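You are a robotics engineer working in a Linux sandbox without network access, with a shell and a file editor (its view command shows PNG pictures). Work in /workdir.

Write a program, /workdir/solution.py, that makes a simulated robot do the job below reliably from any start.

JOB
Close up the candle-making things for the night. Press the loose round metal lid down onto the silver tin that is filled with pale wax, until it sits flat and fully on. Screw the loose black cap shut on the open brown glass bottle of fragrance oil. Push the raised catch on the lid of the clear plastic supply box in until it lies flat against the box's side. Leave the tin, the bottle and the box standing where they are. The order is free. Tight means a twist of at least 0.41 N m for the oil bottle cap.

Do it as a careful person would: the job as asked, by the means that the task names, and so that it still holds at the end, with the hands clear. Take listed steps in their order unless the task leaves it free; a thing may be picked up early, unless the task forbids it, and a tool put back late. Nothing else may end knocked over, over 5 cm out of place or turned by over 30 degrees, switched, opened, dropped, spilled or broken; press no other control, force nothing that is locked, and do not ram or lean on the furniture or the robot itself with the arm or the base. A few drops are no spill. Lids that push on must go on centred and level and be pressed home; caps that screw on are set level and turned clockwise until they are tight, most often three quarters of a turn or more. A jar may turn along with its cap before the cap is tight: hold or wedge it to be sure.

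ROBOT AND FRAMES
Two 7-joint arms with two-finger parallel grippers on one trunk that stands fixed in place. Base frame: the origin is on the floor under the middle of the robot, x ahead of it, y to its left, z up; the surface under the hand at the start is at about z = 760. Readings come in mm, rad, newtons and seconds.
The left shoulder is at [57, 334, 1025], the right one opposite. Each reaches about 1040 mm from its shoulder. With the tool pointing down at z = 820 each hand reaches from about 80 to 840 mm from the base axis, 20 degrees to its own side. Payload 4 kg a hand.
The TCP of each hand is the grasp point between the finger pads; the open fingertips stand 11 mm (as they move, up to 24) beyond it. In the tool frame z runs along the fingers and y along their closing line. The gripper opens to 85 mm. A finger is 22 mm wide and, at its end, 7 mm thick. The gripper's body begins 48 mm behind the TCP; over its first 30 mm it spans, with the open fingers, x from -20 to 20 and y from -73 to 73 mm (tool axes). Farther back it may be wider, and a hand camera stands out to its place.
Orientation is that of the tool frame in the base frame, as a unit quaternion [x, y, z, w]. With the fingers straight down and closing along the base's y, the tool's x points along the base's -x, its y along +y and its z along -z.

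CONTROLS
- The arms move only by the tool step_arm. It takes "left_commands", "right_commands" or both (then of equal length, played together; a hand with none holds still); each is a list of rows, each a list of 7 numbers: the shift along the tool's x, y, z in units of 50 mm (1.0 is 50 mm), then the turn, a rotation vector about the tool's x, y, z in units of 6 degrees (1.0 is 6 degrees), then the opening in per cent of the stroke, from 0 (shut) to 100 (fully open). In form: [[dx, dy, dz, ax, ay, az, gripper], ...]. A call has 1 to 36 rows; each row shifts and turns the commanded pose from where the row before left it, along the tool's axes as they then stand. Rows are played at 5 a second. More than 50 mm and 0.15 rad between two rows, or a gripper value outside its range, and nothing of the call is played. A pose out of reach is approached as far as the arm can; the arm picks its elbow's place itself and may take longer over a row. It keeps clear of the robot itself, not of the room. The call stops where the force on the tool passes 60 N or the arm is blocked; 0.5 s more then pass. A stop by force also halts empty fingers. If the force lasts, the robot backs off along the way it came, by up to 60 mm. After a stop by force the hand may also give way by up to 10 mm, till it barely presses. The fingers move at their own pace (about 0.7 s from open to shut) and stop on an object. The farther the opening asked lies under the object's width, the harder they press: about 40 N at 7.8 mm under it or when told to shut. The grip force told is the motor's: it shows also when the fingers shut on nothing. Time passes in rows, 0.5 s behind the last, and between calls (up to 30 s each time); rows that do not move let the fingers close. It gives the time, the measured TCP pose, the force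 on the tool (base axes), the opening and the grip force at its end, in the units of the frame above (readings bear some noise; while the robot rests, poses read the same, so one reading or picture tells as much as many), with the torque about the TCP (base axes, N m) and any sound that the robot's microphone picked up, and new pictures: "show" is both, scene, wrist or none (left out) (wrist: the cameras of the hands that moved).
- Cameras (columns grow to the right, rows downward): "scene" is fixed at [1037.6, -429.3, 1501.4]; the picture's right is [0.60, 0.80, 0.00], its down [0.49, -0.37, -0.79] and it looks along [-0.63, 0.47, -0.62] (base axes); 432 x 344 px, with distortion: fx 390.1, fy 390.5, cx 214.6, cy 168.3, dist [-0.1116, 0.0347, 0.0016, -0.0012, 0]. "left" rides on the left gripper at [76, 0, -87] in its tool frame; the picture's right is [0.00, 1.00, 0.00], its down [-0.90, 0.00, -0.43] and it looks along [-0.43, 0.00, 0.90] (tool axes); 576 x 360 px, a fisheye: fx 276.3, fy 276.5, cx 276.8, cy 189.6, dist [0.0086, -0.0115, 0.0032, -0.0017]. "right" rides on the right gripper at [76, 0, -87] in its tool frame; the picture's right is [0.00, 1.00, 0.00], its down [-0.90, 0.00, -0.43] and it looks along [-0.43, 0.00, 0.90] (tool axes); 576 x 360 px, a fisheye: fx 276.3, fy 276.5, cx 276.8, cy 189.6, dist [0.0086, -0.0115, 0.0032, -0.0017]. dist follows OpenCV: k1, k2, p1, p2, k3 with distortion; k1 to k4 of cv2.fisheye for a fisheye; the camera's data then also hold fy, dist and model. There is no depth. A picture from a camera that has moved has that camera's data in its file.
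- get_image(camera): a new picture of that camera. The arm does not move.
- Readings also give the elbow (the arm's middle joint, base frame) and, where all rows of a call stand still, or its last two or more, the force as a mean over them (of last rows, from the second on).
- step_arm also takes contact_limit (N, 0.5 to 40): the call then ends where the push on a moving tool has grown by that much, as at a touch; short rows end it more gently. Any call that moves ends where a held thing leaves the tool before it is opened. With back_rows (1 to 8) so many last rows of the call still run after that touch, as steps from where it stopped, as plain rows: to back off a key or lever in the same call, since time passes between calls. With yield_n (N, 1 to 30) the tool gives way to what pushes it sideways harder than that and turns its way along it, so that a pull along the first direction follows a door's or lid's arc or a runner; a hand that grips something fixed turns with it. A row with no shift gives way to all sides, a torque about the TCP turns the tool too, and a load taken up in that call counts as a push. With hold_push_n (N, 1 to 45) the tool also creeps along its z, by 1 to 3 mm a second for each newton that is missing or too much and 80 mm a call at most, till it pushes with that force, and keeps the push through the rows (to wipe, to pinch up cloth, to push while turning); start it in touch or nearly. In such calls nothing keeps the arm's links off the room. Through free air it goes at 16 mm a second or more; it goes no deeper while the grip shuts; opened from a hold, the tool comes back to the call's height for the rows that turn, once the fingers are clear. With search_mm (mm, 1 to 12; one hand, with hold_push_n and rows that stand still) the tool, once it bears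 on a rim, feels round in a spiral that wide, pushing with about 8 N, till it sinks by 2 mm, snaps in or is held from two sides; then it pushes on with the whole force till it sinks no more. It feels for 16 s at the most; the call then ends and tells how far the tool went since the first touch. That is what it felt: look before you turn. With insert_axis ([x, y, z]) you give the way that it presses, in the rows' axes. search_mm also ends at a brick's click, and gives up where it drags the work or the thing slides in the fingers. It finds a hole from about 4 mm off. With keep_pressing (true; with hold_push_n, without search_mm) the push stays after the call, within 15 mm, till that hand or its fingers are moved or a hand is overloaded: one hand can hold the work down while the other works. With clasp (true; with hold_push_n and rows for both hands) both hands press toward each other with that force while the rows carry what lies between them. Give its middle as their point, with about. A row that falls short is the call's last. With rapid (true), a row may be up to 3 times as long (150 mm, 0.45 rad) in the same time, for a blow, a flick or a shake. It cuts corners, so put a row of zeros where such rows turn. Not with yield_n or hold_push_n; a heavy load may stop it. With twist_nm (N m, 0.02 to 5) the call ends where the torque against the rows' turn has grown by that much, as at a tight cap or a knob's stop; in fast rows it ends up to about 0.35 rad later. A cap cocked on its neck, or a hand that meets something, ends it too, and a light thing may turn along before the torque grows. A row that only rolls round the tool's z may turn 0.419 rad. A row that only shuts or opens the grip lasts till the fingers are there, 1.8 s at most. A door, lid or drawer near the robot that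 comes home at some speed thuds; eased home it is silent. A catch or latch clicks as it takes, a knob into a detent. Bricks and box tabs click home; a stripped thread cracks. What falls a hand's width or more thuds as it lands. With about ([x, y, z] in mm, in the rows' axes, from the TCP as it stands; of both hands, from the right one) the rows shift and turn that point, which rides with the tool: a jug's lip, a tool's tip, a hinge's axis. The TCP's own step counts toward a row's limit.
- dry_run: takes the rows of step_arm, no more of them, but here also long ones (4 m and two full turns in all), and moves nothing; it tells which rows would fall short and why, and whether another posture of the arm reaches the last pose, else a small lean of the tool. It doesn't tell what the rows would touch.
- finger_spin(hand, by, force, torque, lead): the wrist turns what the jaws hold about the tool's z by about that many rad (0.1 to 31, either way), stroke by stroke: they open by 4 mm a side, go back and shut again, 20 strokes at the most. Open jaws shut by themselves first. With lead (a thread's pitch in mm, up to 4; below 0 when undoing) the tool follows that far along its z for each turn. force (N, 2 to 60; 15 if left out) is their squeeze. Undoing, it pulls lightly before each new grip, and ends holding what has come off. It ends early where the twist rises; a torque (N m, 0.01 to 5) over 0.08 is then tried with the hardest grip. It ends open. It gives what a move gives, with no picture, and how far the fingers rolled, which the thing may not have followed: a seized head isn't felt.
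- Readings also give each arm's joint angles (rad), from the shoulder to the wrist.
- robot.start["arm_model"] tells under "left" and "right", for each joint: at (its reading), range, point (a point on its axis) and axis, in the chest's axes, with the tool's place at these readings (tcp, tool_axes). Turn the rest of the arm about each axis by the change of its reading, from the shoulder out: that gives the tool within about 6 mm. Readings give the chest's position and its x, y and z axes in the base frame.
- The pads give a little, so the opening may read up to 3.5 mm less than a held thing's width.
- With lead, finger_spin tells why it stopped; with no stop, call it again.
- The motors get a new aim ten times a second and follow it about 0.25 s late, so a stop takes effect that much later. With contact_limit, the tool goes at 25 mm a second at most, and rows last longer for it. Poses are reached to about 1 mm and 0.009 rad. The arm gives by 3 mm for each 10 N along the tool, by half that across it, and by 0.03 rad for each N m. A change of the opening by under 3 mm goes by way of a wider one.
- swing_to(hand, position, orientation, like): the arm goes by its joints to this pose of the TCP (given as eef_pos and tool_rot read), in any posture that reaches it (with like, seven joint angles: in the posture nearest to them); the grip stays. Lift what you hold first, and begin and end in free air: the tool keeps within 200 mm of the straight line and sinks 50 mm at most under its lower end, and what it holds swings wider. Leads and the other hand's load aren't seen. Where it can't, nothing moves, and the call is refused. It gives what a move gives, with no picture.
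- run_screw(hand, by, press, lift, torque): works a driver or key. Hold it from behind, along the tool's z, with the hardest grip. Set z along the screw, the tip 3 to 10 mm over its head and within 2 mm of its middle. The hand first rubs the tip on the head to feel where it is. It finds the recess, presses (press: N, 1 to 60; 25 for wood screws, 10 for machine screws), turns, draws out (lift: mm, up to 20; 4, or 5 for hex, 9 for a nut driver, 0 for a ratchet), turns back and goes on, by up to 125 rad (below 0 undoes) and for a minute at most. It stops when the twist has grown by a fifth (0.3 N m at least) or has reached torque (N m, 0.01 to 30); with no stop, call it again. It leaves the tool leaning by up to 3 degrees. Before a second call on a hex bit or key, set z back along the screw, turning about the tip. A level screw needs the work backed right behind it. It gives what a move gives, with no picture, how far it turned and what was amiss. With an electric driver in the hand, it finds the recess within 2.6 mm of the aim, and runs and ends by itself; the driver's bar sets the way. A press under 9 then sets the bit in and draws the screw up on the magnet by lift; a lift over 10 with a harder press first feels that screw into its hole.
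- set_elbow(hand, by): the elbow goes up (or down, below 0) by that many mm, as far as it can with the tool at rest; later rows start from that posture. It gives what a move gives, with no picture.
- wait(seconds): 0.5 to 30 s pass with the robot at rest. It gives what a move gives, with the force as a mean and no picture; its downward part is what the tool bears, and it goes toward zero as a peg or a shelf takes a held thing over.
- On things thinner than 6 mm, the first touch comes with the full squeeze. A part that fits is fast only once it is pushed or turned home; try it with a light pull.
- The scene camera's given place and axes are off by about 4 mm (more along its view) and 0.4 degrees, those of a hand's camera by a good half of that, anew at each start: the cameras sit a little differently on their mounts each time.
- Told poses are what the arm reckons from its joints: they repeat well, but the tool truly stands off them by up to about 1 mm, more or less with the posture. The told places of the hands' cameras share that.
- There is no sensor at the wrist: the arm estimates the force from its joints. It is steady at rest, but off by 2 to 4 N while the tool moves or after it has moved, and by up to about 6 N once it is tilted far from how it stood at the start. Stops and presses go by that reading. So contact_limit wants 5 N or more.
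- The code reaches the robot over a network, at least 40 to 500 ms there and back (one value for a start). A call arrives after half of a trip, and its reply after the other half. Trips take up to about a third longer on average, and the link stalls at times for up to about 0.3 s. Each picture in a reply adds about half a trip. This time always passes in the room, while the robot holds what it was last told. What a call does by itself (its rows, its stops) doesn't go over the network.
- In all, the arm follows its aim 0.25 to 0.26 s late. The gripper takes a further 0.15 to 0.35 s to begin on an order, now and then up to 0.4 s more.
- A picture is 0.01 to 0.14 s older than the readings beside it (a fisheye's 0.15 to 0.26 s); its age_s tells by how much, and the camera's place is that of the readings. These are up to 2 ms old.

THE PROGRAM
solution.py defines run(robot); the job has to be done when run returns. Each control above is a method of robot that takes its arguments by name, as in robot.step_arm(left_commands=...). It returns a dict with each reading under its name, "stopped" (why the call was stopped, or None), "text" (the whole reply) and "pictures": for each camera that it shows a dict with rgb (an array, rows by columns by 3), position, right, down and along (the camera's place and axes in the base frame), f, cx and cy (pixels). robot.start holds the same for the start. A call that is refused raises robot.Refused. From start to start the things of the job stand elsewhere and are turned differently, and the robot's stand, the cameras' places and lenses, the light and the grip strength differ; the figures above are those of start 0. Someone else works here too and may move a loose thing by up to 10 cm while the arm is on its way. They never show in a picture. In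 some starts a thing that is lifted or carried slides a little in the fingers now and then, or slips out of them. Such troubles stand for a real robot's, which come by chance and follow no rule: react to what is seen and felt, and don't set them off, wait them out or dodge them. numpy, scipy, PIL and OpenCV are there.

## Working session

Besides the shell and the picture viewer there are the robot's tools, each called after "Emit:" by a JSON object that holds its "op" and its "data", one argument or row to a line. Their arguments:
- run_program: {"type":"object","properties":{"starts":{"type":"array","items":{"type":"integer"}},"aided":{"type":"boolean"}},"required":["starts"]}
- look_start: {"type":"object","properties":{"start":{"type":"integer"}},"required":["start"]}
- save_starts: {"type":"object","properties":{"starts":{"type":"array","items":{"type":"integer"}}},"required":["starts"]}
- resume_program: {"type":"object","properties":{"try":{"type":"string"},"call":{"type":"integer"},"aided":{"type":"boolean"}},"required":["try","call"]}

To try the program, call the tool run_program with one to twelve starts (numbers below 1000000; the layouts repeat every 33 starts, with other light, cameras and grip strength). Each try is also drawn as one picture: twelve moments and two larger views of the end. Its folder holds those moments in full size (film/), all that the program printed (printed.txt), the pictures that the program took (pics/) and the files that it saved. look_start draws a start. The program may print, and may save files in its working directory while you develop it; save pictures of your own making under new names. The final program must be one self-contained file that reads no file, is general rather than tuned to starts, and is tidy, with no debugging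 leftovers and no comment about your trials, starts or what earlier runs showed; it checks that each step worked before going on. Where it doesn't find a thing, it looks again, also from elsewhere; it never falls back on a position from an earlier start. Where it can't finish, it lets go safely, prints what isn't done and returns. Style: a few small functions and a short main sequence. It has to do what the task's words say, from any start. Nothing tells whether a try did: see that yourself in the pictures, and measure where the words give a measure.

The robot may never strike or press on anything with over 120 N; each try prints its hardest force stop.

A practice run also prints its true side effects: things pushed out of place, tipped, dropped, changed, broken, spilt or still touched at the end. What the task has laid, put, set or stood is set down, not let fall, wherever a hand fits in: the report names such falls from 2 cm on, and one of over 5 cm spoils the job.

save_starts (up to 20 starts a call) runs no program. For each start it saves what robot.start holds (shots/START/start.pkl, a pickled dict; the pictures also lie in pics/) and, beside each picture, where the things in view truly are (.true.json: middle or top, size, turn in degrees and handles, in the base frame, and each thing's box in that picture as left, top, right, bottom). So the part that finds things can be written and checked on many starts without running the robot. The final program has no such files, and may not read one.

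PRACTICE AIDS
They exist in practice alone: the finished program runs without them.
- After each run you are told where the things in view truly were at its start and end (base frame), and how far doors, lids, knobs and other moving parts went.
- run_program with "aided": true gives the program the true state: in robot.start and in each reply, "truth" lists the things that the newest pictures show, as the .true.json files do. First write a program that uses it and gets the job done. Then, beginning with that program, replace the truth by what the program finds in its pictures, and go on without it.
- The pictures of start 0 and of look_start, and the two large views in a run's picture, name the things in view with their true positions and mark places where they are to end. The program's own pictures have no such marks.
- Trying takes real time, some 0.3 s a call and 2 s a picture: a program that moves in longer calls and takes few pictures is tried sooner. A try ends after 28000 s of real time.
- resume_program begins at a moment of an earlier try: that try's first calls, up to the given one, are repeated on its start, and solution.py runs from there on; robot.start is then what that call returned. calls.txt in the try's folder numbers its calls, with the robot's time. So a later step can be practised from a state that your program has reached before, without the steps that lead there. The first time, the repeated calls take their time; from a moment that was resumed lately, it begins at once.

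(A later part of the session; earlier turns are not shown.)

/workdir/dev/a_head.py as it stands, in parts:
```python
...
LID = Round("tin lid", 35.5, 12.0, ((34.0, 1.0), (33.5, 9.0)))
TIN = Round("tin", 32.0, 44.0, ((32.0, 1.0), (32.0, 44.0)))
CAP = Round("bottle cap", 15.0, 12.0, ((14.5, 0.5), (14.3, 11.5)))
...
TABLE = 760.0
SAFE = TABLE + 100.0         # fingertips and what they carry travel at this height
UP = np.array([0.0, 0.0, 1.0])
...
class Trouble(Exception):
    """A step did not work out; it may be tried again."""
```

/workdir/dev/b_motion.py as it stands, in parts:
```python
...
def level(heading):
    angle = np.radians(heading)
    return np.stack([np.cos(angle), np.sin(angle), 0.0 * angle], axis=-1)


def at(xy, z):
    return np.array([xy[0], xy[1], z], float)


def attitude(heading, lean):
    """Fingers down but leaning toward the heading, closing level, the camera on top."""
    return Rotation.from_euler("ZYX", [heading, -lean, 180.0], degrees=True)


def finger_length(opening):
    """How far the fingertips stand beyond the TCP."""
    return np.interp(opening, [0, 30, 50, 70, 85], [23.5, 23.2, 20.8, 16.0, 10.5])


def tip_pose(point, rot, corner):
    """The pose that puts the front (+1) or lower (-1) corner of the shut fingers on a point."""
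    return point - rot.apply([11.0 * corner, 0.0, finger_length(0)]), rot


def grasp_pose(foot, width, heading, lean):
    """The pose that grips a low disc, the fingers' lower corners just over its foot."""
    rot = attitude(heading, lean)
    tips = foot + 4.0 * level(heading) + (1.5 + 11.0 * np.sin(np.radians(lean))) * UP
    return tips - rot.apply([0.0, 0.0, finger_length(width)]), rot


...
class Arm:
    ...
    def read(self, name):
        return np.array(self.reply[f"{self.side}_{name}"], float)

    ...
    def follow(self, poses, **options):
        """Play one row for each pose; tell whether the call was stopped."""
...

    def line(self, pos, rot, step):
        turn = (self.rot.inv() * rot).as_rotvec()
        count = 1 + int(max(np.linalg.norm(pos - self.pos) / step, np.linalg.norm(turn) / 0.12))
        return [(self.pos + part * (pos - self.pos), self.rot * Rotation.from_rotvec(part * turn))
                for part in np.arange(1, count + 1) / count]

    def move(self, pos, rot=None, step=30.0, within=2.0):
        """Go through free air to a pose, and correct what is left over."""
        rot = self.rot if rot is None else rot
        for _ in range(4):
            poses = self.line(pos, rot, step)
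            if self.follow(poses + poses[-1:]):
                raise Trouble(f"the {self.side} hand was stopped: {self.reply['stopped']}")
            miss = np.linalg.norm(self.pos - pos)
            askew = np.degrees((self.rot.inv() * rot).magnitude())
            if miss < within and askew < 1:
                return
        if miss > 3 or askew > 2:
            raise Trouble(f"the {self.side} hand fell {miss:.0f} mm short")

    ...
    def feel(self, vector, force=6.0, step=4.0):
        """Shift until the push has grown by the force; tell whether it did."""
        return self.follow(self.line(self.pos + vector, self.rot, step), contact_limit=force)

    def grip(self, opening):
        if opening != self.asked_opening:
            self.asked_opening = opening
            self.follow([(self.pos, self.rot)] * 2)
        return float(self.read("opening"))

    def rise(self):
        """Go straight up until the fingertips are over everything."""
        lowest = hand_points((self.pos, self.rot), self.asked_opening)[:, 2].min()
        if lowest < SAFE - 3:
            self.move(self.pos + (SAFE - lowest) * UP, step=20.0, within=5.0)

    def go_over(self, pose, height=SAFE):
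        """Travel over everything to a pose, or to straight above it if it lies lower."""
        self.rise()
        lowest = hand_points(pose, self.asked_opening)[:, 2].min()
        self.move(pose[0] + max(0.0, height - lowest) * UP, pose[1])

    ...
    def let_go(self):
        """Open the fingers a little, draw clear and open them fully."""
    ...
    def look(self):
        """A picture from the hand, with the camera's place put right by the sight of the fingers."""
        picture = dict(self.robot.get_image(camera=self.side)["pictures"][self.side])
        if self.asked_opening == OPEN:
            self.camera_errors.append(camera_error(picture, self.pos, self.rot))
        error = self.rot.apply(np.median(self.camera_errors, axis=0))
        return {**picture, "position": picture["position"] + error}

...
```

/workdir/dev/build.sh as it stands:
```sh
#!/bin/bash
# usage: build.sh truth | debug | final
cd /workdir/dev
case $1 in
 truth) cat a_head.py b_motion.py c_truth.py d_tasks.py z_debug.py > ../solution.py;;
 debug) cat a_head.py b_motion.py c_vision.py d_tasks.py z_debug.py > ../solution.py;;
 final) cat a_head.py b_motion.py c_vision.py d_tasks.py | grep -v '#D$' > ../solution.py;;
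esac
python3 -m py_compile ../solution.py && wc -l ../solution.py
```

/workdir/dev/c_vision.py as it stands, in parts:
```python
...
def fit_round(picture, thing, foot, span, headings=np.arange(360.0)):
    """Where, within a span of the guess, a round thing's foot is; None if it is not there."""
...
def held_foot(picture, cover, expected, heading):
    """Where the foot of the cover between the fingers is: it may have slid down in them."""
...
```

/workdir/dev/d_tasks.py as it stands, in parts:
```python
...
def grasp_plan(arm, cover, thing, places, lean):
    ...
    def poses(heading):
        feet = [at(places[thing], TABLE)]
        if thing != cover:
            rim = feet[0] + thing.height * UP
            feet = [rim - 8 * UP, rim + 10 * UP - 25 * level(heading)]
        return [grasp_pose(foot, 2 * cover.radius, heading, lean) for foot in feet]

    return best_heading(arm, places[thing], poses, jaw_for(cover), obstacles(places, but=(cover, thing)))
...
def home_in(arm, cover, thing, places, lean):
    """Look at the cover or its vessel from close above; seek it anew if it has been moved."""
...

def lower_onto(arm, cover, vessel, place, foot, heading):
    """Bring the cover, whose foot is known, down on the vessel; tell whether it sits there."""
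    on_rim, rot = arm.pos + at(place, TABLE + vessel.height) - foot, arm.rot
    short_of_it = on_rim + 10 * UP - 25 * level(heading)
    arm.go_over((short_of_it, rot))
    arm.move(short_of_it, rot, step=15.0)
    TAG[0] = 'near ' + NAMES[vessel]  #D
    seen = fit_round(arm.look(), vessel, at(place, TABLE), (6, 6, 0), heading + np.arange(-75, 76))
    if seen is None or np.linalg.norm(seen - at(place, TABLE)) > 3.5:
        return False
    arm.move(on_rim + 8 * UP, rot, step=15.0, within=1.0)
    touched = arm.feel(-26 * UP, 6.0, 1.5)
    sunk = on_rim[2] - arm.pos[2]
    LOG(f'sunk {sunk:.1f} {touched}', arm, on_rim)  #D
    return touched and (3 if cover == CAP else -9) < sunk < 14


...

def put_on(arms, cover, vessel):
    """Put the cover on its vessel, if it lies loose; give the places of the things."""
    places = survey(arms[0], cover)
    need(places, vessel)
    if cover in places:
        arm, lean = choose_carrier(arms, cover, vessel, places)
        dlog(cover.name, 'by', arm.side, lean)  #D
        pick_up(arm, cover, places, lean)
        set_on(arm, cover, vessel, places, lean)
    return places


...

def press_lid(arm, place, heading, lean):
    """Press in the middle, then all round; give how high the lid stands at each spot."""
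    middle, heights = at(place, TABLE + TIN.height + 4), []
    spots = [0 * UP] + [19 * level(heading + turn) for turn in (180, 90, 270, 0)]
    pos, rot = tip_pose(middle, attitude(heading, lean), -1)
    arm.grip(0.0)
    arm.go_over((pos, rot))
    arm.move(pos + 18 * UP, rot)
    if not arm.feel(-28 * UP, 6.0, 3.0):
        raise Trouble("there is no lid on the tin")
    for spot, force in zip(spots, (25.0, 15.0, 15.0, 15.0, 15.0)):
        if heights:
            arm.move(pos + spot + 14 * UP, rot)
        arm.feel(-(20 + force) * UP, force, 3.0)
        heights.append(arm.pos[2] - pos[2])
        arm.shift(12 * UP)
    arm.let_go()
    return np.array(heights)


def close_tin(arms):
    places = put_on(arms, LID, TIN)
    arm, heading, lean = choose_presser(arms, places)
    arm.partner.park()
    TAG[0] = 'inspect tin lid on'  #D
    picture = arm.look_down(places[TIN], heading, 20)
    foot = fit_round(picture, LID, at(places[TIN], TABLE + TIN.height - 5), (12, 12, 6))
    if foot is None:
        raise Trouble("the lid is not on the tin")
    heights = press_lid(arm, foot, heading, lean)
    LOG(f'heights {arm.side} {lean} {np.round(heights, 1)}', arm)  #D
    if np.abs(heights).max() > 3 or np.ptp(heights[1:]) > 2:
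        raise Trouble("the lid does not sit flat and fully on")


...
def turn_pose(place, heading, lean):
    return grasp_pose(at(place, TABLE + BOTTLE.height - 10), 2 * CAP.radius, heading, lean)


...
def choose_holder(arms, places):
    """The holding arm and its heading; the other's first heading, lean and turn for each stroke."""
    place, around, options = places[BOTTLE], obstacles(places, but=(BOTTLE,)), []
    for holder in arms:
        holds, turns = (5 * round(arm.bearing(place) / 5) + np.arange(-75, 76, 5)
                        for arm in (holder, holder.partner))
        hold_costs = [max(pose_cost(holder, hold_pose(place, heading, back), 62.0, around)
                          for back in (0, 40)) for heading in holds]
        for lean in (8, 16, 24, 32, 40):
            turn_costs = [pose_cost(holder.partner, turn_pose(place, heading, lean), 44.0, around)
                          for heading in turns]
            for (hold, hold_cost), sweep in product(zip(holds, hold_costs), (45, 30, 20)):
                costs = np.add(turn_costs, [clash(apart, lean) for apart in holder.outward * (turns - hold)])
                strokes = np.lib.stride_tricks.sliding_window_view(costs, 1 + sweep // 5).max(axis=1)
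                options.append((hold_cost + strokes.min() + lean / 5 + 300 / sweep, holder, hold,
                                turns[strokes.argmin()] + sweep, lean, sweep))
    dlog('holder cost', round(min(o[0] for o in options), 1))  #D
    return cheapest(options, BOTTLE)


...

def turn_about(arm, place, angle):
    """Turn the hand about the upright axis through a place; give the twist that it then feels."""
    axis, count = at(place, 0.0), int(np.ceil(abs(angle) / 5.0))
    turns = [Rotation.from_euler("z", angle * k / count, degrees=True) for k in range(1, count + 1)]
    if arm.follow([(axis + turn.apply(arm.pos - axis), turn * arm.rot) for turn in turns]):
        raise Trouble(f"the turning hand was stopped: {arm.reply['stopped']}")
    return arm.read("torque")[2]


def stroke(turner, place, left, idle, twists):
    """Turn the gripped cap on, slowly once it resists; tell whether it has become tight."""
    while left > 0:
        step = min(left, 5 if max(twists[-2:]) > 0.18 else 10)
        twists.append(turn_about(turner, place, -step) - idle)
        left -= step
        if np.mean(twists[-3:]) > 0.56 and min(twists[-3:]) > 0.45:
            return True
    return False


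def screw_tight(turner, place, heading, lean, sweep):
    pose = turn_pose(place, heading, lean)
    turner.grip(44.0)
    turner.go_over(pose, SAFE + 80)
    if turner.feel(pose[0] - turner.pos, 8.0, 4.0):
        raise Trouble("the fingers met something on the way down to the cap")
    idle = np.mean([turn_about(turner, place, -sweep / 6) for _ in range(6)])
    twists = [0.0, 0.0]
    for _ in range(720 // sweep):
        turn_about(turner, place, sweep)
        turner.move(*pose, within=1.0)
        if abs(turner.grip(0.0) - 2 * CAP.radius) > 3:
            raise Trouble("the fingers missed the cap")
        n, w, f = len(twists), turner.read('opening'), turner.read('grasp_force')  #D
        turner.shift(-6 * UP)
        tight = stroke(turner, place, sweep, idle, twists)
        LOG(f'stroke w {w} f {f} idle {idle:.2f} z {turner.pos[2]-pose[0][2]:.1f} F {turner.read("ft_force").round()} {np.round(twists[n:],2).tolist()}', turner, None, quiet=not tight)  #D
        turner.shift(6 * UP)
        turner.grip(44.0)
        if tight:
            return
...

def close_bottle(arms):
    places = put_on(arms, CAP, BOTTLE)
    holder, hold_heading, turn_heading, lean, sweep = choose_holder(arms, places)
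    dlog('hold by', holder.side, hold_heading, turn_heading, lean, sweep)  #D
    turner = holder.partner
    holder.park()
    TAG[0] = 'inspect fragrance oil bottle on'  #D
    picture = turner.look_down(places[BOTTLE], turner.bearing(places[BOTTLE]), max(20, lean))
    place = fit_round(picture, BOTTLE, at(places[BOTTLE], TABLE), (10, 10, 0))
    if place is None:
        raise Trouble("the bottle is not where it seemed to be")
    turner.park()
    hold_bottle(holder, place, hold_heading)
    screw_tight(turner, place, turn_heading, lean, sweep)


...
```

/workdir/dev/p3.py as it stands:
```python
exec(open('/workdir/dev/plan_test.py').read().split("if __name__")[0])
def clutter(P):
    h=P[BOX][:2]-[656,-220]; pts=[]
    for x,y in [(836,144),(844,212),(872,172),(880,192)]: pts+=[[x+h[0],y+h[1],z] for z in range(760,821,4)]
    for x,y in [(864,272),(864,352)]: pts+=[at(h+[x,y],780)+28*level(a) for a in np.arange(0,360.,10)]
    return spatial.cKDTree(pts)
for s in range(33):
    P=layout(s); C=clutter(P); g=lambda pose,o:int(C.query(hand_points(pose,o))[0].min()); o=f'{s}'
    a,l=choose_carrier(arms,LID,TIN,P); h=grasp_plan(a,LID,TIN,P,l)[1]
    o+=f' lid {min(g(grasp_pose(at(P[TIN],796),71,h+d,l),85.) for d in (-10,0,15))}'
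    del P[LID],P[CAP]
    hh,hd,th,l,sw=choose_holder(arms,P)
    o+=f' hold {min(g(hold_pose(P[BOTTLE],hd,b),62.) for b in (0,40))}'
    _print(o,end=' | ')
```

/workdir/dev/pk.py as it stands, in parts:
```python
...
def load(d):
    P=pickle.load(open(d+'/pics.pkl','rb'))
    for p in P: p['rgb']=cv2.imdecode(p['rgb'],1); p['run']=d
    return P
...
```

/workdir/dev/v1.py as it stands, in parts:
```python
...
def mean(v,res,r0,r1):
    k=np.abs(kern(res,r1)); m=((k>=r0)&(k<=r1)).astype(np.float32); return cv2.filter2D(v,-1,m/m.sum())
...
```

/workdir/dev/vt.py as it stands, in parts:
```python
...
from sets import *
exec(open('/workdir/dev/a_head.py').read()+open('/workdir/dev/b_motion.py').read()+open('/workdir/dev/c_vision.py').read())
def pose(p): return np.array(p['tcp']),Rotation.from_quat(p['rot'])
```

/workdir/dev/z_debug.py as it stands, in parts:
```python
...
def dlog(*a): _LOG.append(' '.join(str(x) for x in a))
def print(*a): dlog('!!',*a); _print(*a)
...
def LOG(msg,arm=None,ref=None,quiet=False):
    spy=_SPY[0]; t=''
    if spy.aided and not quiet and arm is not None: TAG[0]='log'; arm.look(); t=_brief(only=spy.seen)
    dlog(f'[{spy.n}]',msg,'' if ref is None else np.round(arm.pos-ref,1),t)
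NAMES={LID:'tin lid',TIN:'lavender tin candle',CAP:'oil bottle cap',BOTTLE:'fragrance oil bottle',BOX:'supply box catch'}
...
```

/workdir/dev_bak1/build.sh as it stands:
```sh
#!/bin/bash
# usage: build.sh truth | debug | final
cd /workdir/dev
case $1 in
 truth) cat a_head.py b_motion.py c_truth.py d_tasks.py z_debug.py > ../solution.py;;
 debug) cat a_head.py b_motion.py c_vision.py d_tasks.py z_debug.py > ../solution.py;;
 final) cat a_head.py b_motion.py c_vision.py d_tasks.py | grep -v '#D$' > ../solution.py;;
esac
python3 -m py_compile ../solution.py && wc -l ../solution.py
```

```bash
cd /workdir; python3 - <<'E'
import pickle,numpy as np
for r,(a,b) in (('020_start0',(240,279)),('020_start3',(180,216))):
    C=pickle.load(open(f'runs/{r}/calls.pkl','rb')); o=[]
    for n,k,kw,rep in C:
        if a<=n<=b and k=='step_arm' and rep['right_opening']<31:
            o.append(f"{n}:{rep['right_torque'][2]:.2f}/{rep['left_torque'][2]:.2f}")
    print(r,' '.join(o))
E
```

```text
020_start0 242:-0.14/0.13 243:-0.07/0.09 244:0.02/0.06 245:-0.01/0.04 246:-0.13/0.06 247:0.00/-0.01 253:-0.31/-0.05 254:-0.31/-0.06 255:-0.09/-0.19 256:-0.28/-0.08 257:-0.02/0.03 258:-0.27/0.01 262:-0.18/0.15 263:-0.17/0.15 264:0.01/0.09 265:-0.29/0.12 266:-0.28/0.12 267:-0.02/-0.01 268:0.15/-0.18 272:-0.26/-0.04 273:-0.23/-0.01 274:0.17/-0.38 275:0.25/-0.54 276:0.27/-0.60 277:0.56/-0.74 279:0.63/-0.77
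020_start3 184:-0.15/-0.50 185:-0.12/-0.38 186:-0.22/-0.34 187:-0.05/-0.29 188:-0.05/-0.41 189:-0.10/-0.39 190:-0.17/-0.34 191:-0.18/-0.30 195:0.17/-0.21 196:0.13/-0.24 197:-0.13/-0.26 198:0.09/-0.28 199:0.39/-0.41 200:0.46/-0.50 201:0.25/-0.61 202:0.49/-0.99 203:0.46/-0.97 207:0.04/-0.22 208:0.08/-0.31 209:0.61/-0.73 210:0.46/-0.73 211:0.40/-0.48 212:0.74/-0.83 213:0.78/-0.98 214:0.75/-0.98 216:0.73/-1.11
```

```bash
cd /workdir; python3 - <<'E'
p='dev/d_tasks.py'; s=open(p).read()
a=s.index('def lower_onto'); b=s.index('def put_on')
s=s[:a]+'''def holding(foot, grip, heading, lean):
    """The pose that brings a held cover's foot, which is at grip in the tool frame, to a point."""
    rot = attitude(heading, lean)
    return foot - rot.apply(grip), rot


def check_held(arm, cover):
    if abs(arm.read("opening") - 2 * cover.radius) > 4:
        raise Trouble(f"the {cover.name} has slipped out of the fingers")


def lower_cap(arm, rim, grip, heading, lean):
    """Bring the cap down level on the bottle's neck; tell whether it sinks over it."""
    on_rim, rot = holding(rim, grip, heading, lean)
    arm.move(on_rim + 8 * UP, rot, step=15.0, within=1.0)
    check_held(arm, CAP)
    touched = arm.feel(-26 * UP, 6.0, 1.5)
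    LOG(f'sunk {on_rim[2] - arm.pos[2]:.1f} {touched}', arm, on_rim)  #D
    return touched and 3 < on_rim[2] - arm.pos[2] < 14


def hook_lid(arm, rim, grip, heading, lean):
    """Hook the tilted lid's edge over the tin's rim, draw the tin into it and fold the lid down.

    While it does not sink, start again from the other side with the lid turned a little.
    """
    def pose(ahead, above, tilt):
        foot = rim + side * ahead * level(heading + turn) + above * UP
        return holding(foot, grip, heading + turn, lean + side * tilt)

    for side, turn in zip((1, -1) * 3, (0, 10, -10, 5, -5, 15)):
        arm.move(*pose(-9, 9, 0), step=15.0, within=1.0)
        check_held(arm, LID)
        if not arm.feel(-24 * UP, 5.0, 1.5):
            return False
        rim = rim + (arm.pos - pose(-9, 0, 0)[0]) * UP
        arm.glide([pose(-9, 3, 0), pose(-9, 3, 12), pose(1.5, 3, 12), pose(2.5, -2, 2)], 15.0)
        arm.feel(-18 * UP, 10.0, 1.5)
        LOG(f'hook {side} {turn} rim {rim[2]:.1f} sunk {pose(0, 0, 0)[0][2] - arm.pos[2]:.1f}', arm)  #D
        if pose(0, 0, 0)[0][2] - arm.pos[2] > 4:
            return True
        arm.shift(12 * UP)
    return False


def still_there(arm, vessel, rim, grip, heading, lean):
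    """Bring the cover just short of its vessel and check that nobody has moved that meanwhile."""
    pose = holding(rim + 10 * UP - 25 * level(heading), grip, heading, lean)
    arm.go_over(pose)
    arm.move(*pose, step=15.0)
    TAG[0] = 'near ' + NAMES[vessel]  #D
    seen = fit_round(arm.look(), vessel, at(rim, TABLE), (6, 6, 0), heading + np.arange(-75, 76))
    return seen is not None and np.linalg.norm(seen - at(rim, TABLE)) < 3.5


def set_on(arm, cover, vessel, places, lean):
    """Line the held cover up with its vessel, both seen in one picture, and leave it there."""
    seat = hook_lid if cover == LID else lower_cap
    for _ in range(4):
        heading, picture = home_in(arm, cover, vessel, places, lean)
        check_held(arm, cover)
        expected = arm.pos - grasp_pose(np.zeros(3), 2 * cover.radius, heading, lean)[0]
        grip = arm.rot.inv().apply(held_foot(picture, cover, expected, heading) - arm.pos)
        aim = at(places[vessel], TABLE + vessel.height), grip, heading, lean
        if still_there(arm, vessel, *aim) and seat(arm, *aim):
            check_held(arm, cover)
            arm.let_go()
            del places[cover]
            return
        arm.rise()
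    raise Trouble(f"the {cover.name} would not go on the {vessel.name}")


'''+s[b:]
s=s.replace('''        feet = [at(places[thing], TABLE)]
        if thing != cover:
            rim = feet[0] + thing.height * UP
            feet = [rim - 8 * UP, rim + 10 * UP - 25 * level(heading)]
        return [grasp_pose(foot, 2 * cover.radius, heading, lean) for foot in feet]
''','''        foot = at(places[thing], TABLE)
        grasps = [(foot, heading, lean)]
        if thing != cover:
            rim, leeway = foot + thing.height * UP, 12 if cover == LID else 0
            grasps = [(rim + 10 * UP - 25 * level(heading), heading, lean),
                      (rim - 8 * UP, heading + leeway, lean - leeway),
                      (rim - 8 * UP, heading - leeway, lean + leeway)]
        return [grasp_pose(foot, 2 * cover.radius, *angles) for foot, *angles in grasps]
''')
a=s.index('def press_lid'); b=s.index('def close_tin')
s=s[:a]+'''def press_lid(arm, place, heading, lean):
    """Press in the middle, then all round; give how high the lid stands at the spots round it."""
    pos, rot = tip_pose(at(place, TABLE + TIN.height + 3), attitude(heading, lean), -1)
    arm.grip(0.0)
    arm.go_over((pos, rot))
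    arm.move(pos + 18 * UP, rot)
    if not arm.feel(-28 * UP, 5.0, 2.0) or arm.pos[2] > pos[2] + 6:
        raise Trouble("the lid is not over the tin's rim")
    LOG(f'first touch {arm.pos[2] - pos[2]:.1f}', arm, None, True)  #D
    arm.feel(-45 * UP, 22.0, 3.0)
    heights = []
    for turn in (180, 90, 270, 0):
        arm.shift(12 * UP)
        arm.move(pos + 19 * level(heading + turn) + 12 * UP, rot)
        arm.feel(-35 * UP, 15.0, 3.0)
        heights.append(arm.pos[2] - pos[2])
    arm.let_go()
    return np.array(heights)


'''+s[b:]
s=s.replace("np.abs(heights).max() > 3 or np.ptp(heights[1:]) > 2","np.abs(heights).max() > 3 or np.ptp(heights) > 1.5")
s=s.replace("at(places[TIN], TABLE + TIN.height - 5), (12, 12, 6))","at(places[TIN], TABLE + TIN.height - 8), (16, 16, 0))")
s=s.replace('''                          for back in (0, 40)) for heading in holds]
''','''                          for back in (0, 40)) for heading in holds]
        hold_costs += np.maximum(0, np.abs(holds) - 50) / 2    # keep out from behind the bottle
''')
a=s.index('def turn_about'); b=s.index('def close_bottle')
s=s[:a]+'''def turn_about(arm, place, angle):
    """Turn the hand about the upright axis through a place; give the twist that both hands feel."""
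    axis, count = at(place, 0.0), int(np.ceil(abs(angle) / 5.0))
    turns = [Rotation.from_euler("z", angle * k / count, degrees=True) for k in range(1, count + 1)]
    if arm.follow([(axis + turn.apply(arm.pos - axis), turn * arm.rot) for turn in turns]):
        raise Trouble(f"the turning hand was stopped: {arm.reply['stopped']}")
    return (arm.read("torque")[2] - arm.reply[f"{arm.partner.side}_torque"][2]) / 2


def stroke(turner, place, left, readings):
    """Turn the gripped cap on, slowly once it resists; tell whether it has become tight.

    The twist is taken against the earlier readings, which begin with six of the empty hand.
    """
    twists = [0.0]
    while left > 0:
        step = min(left, 5 if max(twists[-2:]) > 0.18 else 10)
        left -= step
        readings.append(turn_about(turner, place, -step))
        twists = np.array(readings) - np.median(readings[:max(6, len(readings) - 10)])
        if twists[-3:].mean() > 0.58 or twists[-8:].mean() > 0.5:
            return True
    return False


def screw_tight(turner, place, heading, lean, sweep):
    pose = turn_pose(place, heading, lean)
    turner.grip(44.0)
    turner.go_over(pose, SAFE + 80)
    if turner.feel(pose[0] - turner.pos, 8.0, 4.0):
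        raise Trouble("the fingers met something on the way down to the cap")
    readings = [turn_about(turner, place, -sweep / 6) for _ in range(6)]
    dlog('idle', np.round(readings, 2))  #D
    for _ in range(720 // sweep):
        turn_about(turner, place, sweep)
        turner.move(*pose, within=1.0)
        if abs(turner.grip(0.0) - 2 * CAP.radius) > 3:
            raise Trouble("the fingers missed the cap")
        n, w, f = len(readings), turner.read('opening'), turner.read('grasp_force')  #D
        turner.shift(-6 * UP)
        tight = stroke(turner, place, sweep, readings)
        LOG(f'stroke w {w} f {f} z {turner.pos[2]-pose[0][2]:.1f} F {turner.read("ft_force").round()} {np.round(readings[n:]-np.median(readings[:max(6, len(readings) - 10)]),2).tolist()}', turner, None, quiet=not tight)  #D
        turner.shift(6 * UP)
        turner.grip(44.0)
        if tight:
            return
    raise Trouble("the cap did not get tight")


'''+s[b:]
open(p,'w').write(s)

p='dev/b_motion.py'; s=open(p).read()
a=s.index('    def line(self'); b=s.index('    def move(self')
s=s[:a]+'''    def line(self, pos, rot, step):
        return between((self.pos, self.rot), (pos, rot), step, 7.0)

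'''+s[b:]
s=s.replace('''    def grip(self, opening):''','''    def glide(self, poses, force):
        """Pass slowly through the poses, unless the push grows by the force."""
        legs = zip([(self.pos, self.rot), *poses], poses)
        path = [pose for start, end in legs for pose in between(start, end, 2.0, 2.0)]
        self.follow(path + path[-1:], contact_limit=force)

    def grip(self, opening):''')
s=s.replace('''def finger_length(opening):''','''def between(start, end, step, angle):
    """Poses from one to another, at most a step and an angle apart."""
    shift, turn = end[0] - start[0], (start[1].inv() * end[1]).as_rotvec(degrees=True)
    count = 1 + int(max(np.linalg.norm(shift) / step, np.linalg.norm(turn) / angle))
    return [(start[0] + part * shift, start[1] * Rotation.from_rotvec(part * turn, degrees=True))
            for part in np.arange(1, count + 1) / count]


def finger_length(opening):''')
open(p,'w').write(s)
E
dev/build.sh debug; python3 dev/p3.py; python3 dev/plan_test.py | tail -33 | cut -c1-140
```

```text
987 ../solution.py
0 lid 90 hold 102 | 1 lid 87 hold 171 | 2 lid 39 hold 115 | 3 lid 64 hold 223 | 4 lid 86 hold 117 | 5 lid 35 hold 311 | 6 lid 29 hold 147 | 7 lid 80 hold 122 | 8 lid 94 hold 302 | 9 lid 67 hold 181 | 10 lid 49 hold 35 | 11 lid 101 hold 179 | 12 lid 36 hold 185 | 13 lid 102 hold 166 | 14 lid 234 hold 57 | 15 lid 57 hold 130 | 16 lid 178 hold 108 | 17 lid 46 hold 133 | 18 lid 196 hold 196 | 19 lid 61 hold 143 | 20 lid 142 hold 358 | 21 lid 106 hold 81 | 22 lid 46 hold 311 | 23 lid 102 hold 101 | 24 lid 49 hold 159 | 25 lid 87 hold 202 | 26 lid 52 hold 178 | 27 lid 47 hold 119 | 28 lid 104 hold 215 | 29 lid 44 hold 207 | 30 lid 55 hold 343 | 31 lid 88 hold 175 | 32 lid 112 hold 41 | 0  | l 20 0/0 0/0 | l 20 0/0 0/0 |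 press l 8 | hold l -15(12) c0 top 70..90(55) lean 40 37.7 1.1s
1  | l 26 0/0 0/0 | l 20 0/16 0/0 | press l 14 | hold r 45(16) c0 top -90..-45(-44) lean 32 25.5 0.9s
2  | l 20 0/0 3/-48 | l 20 0/0 0/0 | press l 8 | hold r 50(17) c0 top -95..-50(-53) lean 24 23.6 1.0s
3  | l 26 0/0 0/0 | l 20 0/0 0/0 | press l 14 | hold l -50(-12) c0 top 55..100(51) lean 16 22.1 1.2s
4  | l 20 0/0 0/0 | r 20 0/0 0/0 | press l 8 | hold l -50(-22) c1 top 40..85(39) lean 32 25.6 0.8s
5  | l 38 0/0 0/0 | l 20 0/0 0/0 | press l 26 | hold r 50(25) c1 top -110..-65(-51) lean 16 22.0 1.0s
6  | l 20 0/0 1/-16 | l 20 0/0 0/0 | press l 14 | hold l -50(-16) c0 top 55..100(52) lean 16 22.3 1.1s
7  | l 26 0/0 1/-8 | l 26 0/0 0/0 | press l 20 | hold l -25(-1) c1 top 60..80(44) lean 40 37.6 0.7s
8  | l 20 0/0 0/0 | l 20 0/-8 0/0 | press l 8 | hold r 50(23) c1 top -110..-65(-51) lean 16 22.0 1.0s
9  | l 32 0/0 0/0 | l 20 0/0 0/0 | press l 20 | hold l -50(-23) c1 top 45..90(42) lean 32 25.1 0.8s
10  | l 32 0/0 0/-8 | l 26 0/0 0/0 | press l 20 | hold r 50(17) c0 top -65..-35(-37) lean 40 31.4 0.6s
11  | l 26 0/0 0/0 | r 20 1/-24 0/0 | press l 14 | hold l -50(-17) c0 top 50..95(52) lean 24 23.6 0.9s
12  | l 20 0/0 0/0 | l 20 0/0 0/0 | press l 8 | hold l -50(-19) c0 top 55..100(47) lean 16 22.1 1.0s
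13  | l 20 0/0 0/0 | r 20 1/24 0/0 | press l 8 | hold l -50(-27) c1 top 55..100(41) lean 16 22.2 1.0s
14  | l 20 0/-8 0/0 | l 26 0/0 0/0 | press l 8 | hold l -40(-16) c0 top 45..75(35) lean 40 33.0 0.8s
15  | l 20 0/0 3/-48 | r 20 0/0 0/0 | press l 8 | hold r 50(19) c0 top -100..-55(-53) lean 16 22.5 1.0s
16  | l 20 3/56 0/0 | r 26 0/0 1/8 | press l 8 | hold l -50(-20) c1 top 35..65(35) lean 40 32.5 0.7s
17  | l 26 0/0 0/0 | l 20 0/0 0/0 | press l 14 | hold r 50(20) c0 top -95..-50(-50) lean 24 23.7 0.9s
18  | l 20 2/-40 0/0 | r 20 0/0 0/0 | press l 8 | hold l -50(-25) c1 top 55..100(41) lean 16 22.0 1.1s
19  | l 32 0/0 1/-8 | r 20 0/0 0/0 | press l 20 | hold l -50(-19) c0 top 40..85(43) lean 32 25.7 0.8s
20  | l 20 0/0 0/0 | r 20 0/0 0/0 | press l 8 | hold r 50(25) c1 top -110..-65(-53) lean 16 22.1 1.1s
21  | l 20 0/0 0/0 | l 20 0/0 0/0 | press l 8 | hold r 50(19) c2 top -85..-40(-44) lean 32 26.6 0.8s
22  | l 26 0/0 0/0 | l 20 0/0 0/0 | press l 14 | hold l -50(-11) c0 top 55..100(52) lean 16 22.1 1.0s
23  | l 20 0/0 0/0 | l 20 0/0 0/0 | press l 8 | hold r 50(15) c0 top -90..-45(-51) lean 24 24.4 0.9s
24  | l 20 0/0 1/-16 | l 20 0/0 0/0 | press l 14 | hold l -50(-24) c1 top 55..100(48) lean 16 23.0 1.0s
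25  | l 20 1/-32 0/0 | r 20 0/8 0/0 | press l 8 | hold l -50(-28) c1 top 55..100(38) lean 16 22.0 1.0s
26  | l 26 0/0 0/0 | r 20 0/0 0/8 | press l 14 | hold l -50(-21) c1 top 55..100(51) lean 16 22.5 1.0s
27  | l 20 0/0 1/-8 | l 20 0/0 0/0 | press l 14 | hold r 45(15) c0 top -90..-45(-45) lean 32 26.0 0.9s
28  | l 20 0/0 0/0 | r 20 2/40 0/0 | press l 8 | hold l -50(-21) c1 top 55..100(42) lean 16 21.9 1.0s
29  | l 32 0/0 0/-8 | l 20 2/-48 0/0 | press l 20 | hold l -50(-23) c1 top 55..100(48) lean 16 22.6 0.9s
30  | l 32 0/0 0/0 | l 20 0/0 0/0 | press l 20 | hold r 50(21) c1 top -110..-65(-54) lean 16 22.0 1.0s
31  | l 26 0/0 0/0 | r 20 1/24 0/0 | press l 14 | hold r 50(20) c0 top -100..-55(-53) lean 16 22.5 1.0s
32  | l 20 0/0 0/0 | l 20 0/0 0/0 | press l 8 | hold r 50(12) c0 top -90..-45(-54) lean 24 24.5 0.9s
```

```bash
cd /workdir; python3 - <<'E'
p='dev/b_motion.py'; s=open(p).read()
s=s.replace("tips = foot + 4.0 * level(heading) +","tips = foot + max(4.0, lean / 5.5) * level(heading) +")
open(p,'w').write(s)
E
dev/build.sh debug
```

```text
987 ../solution.py
```

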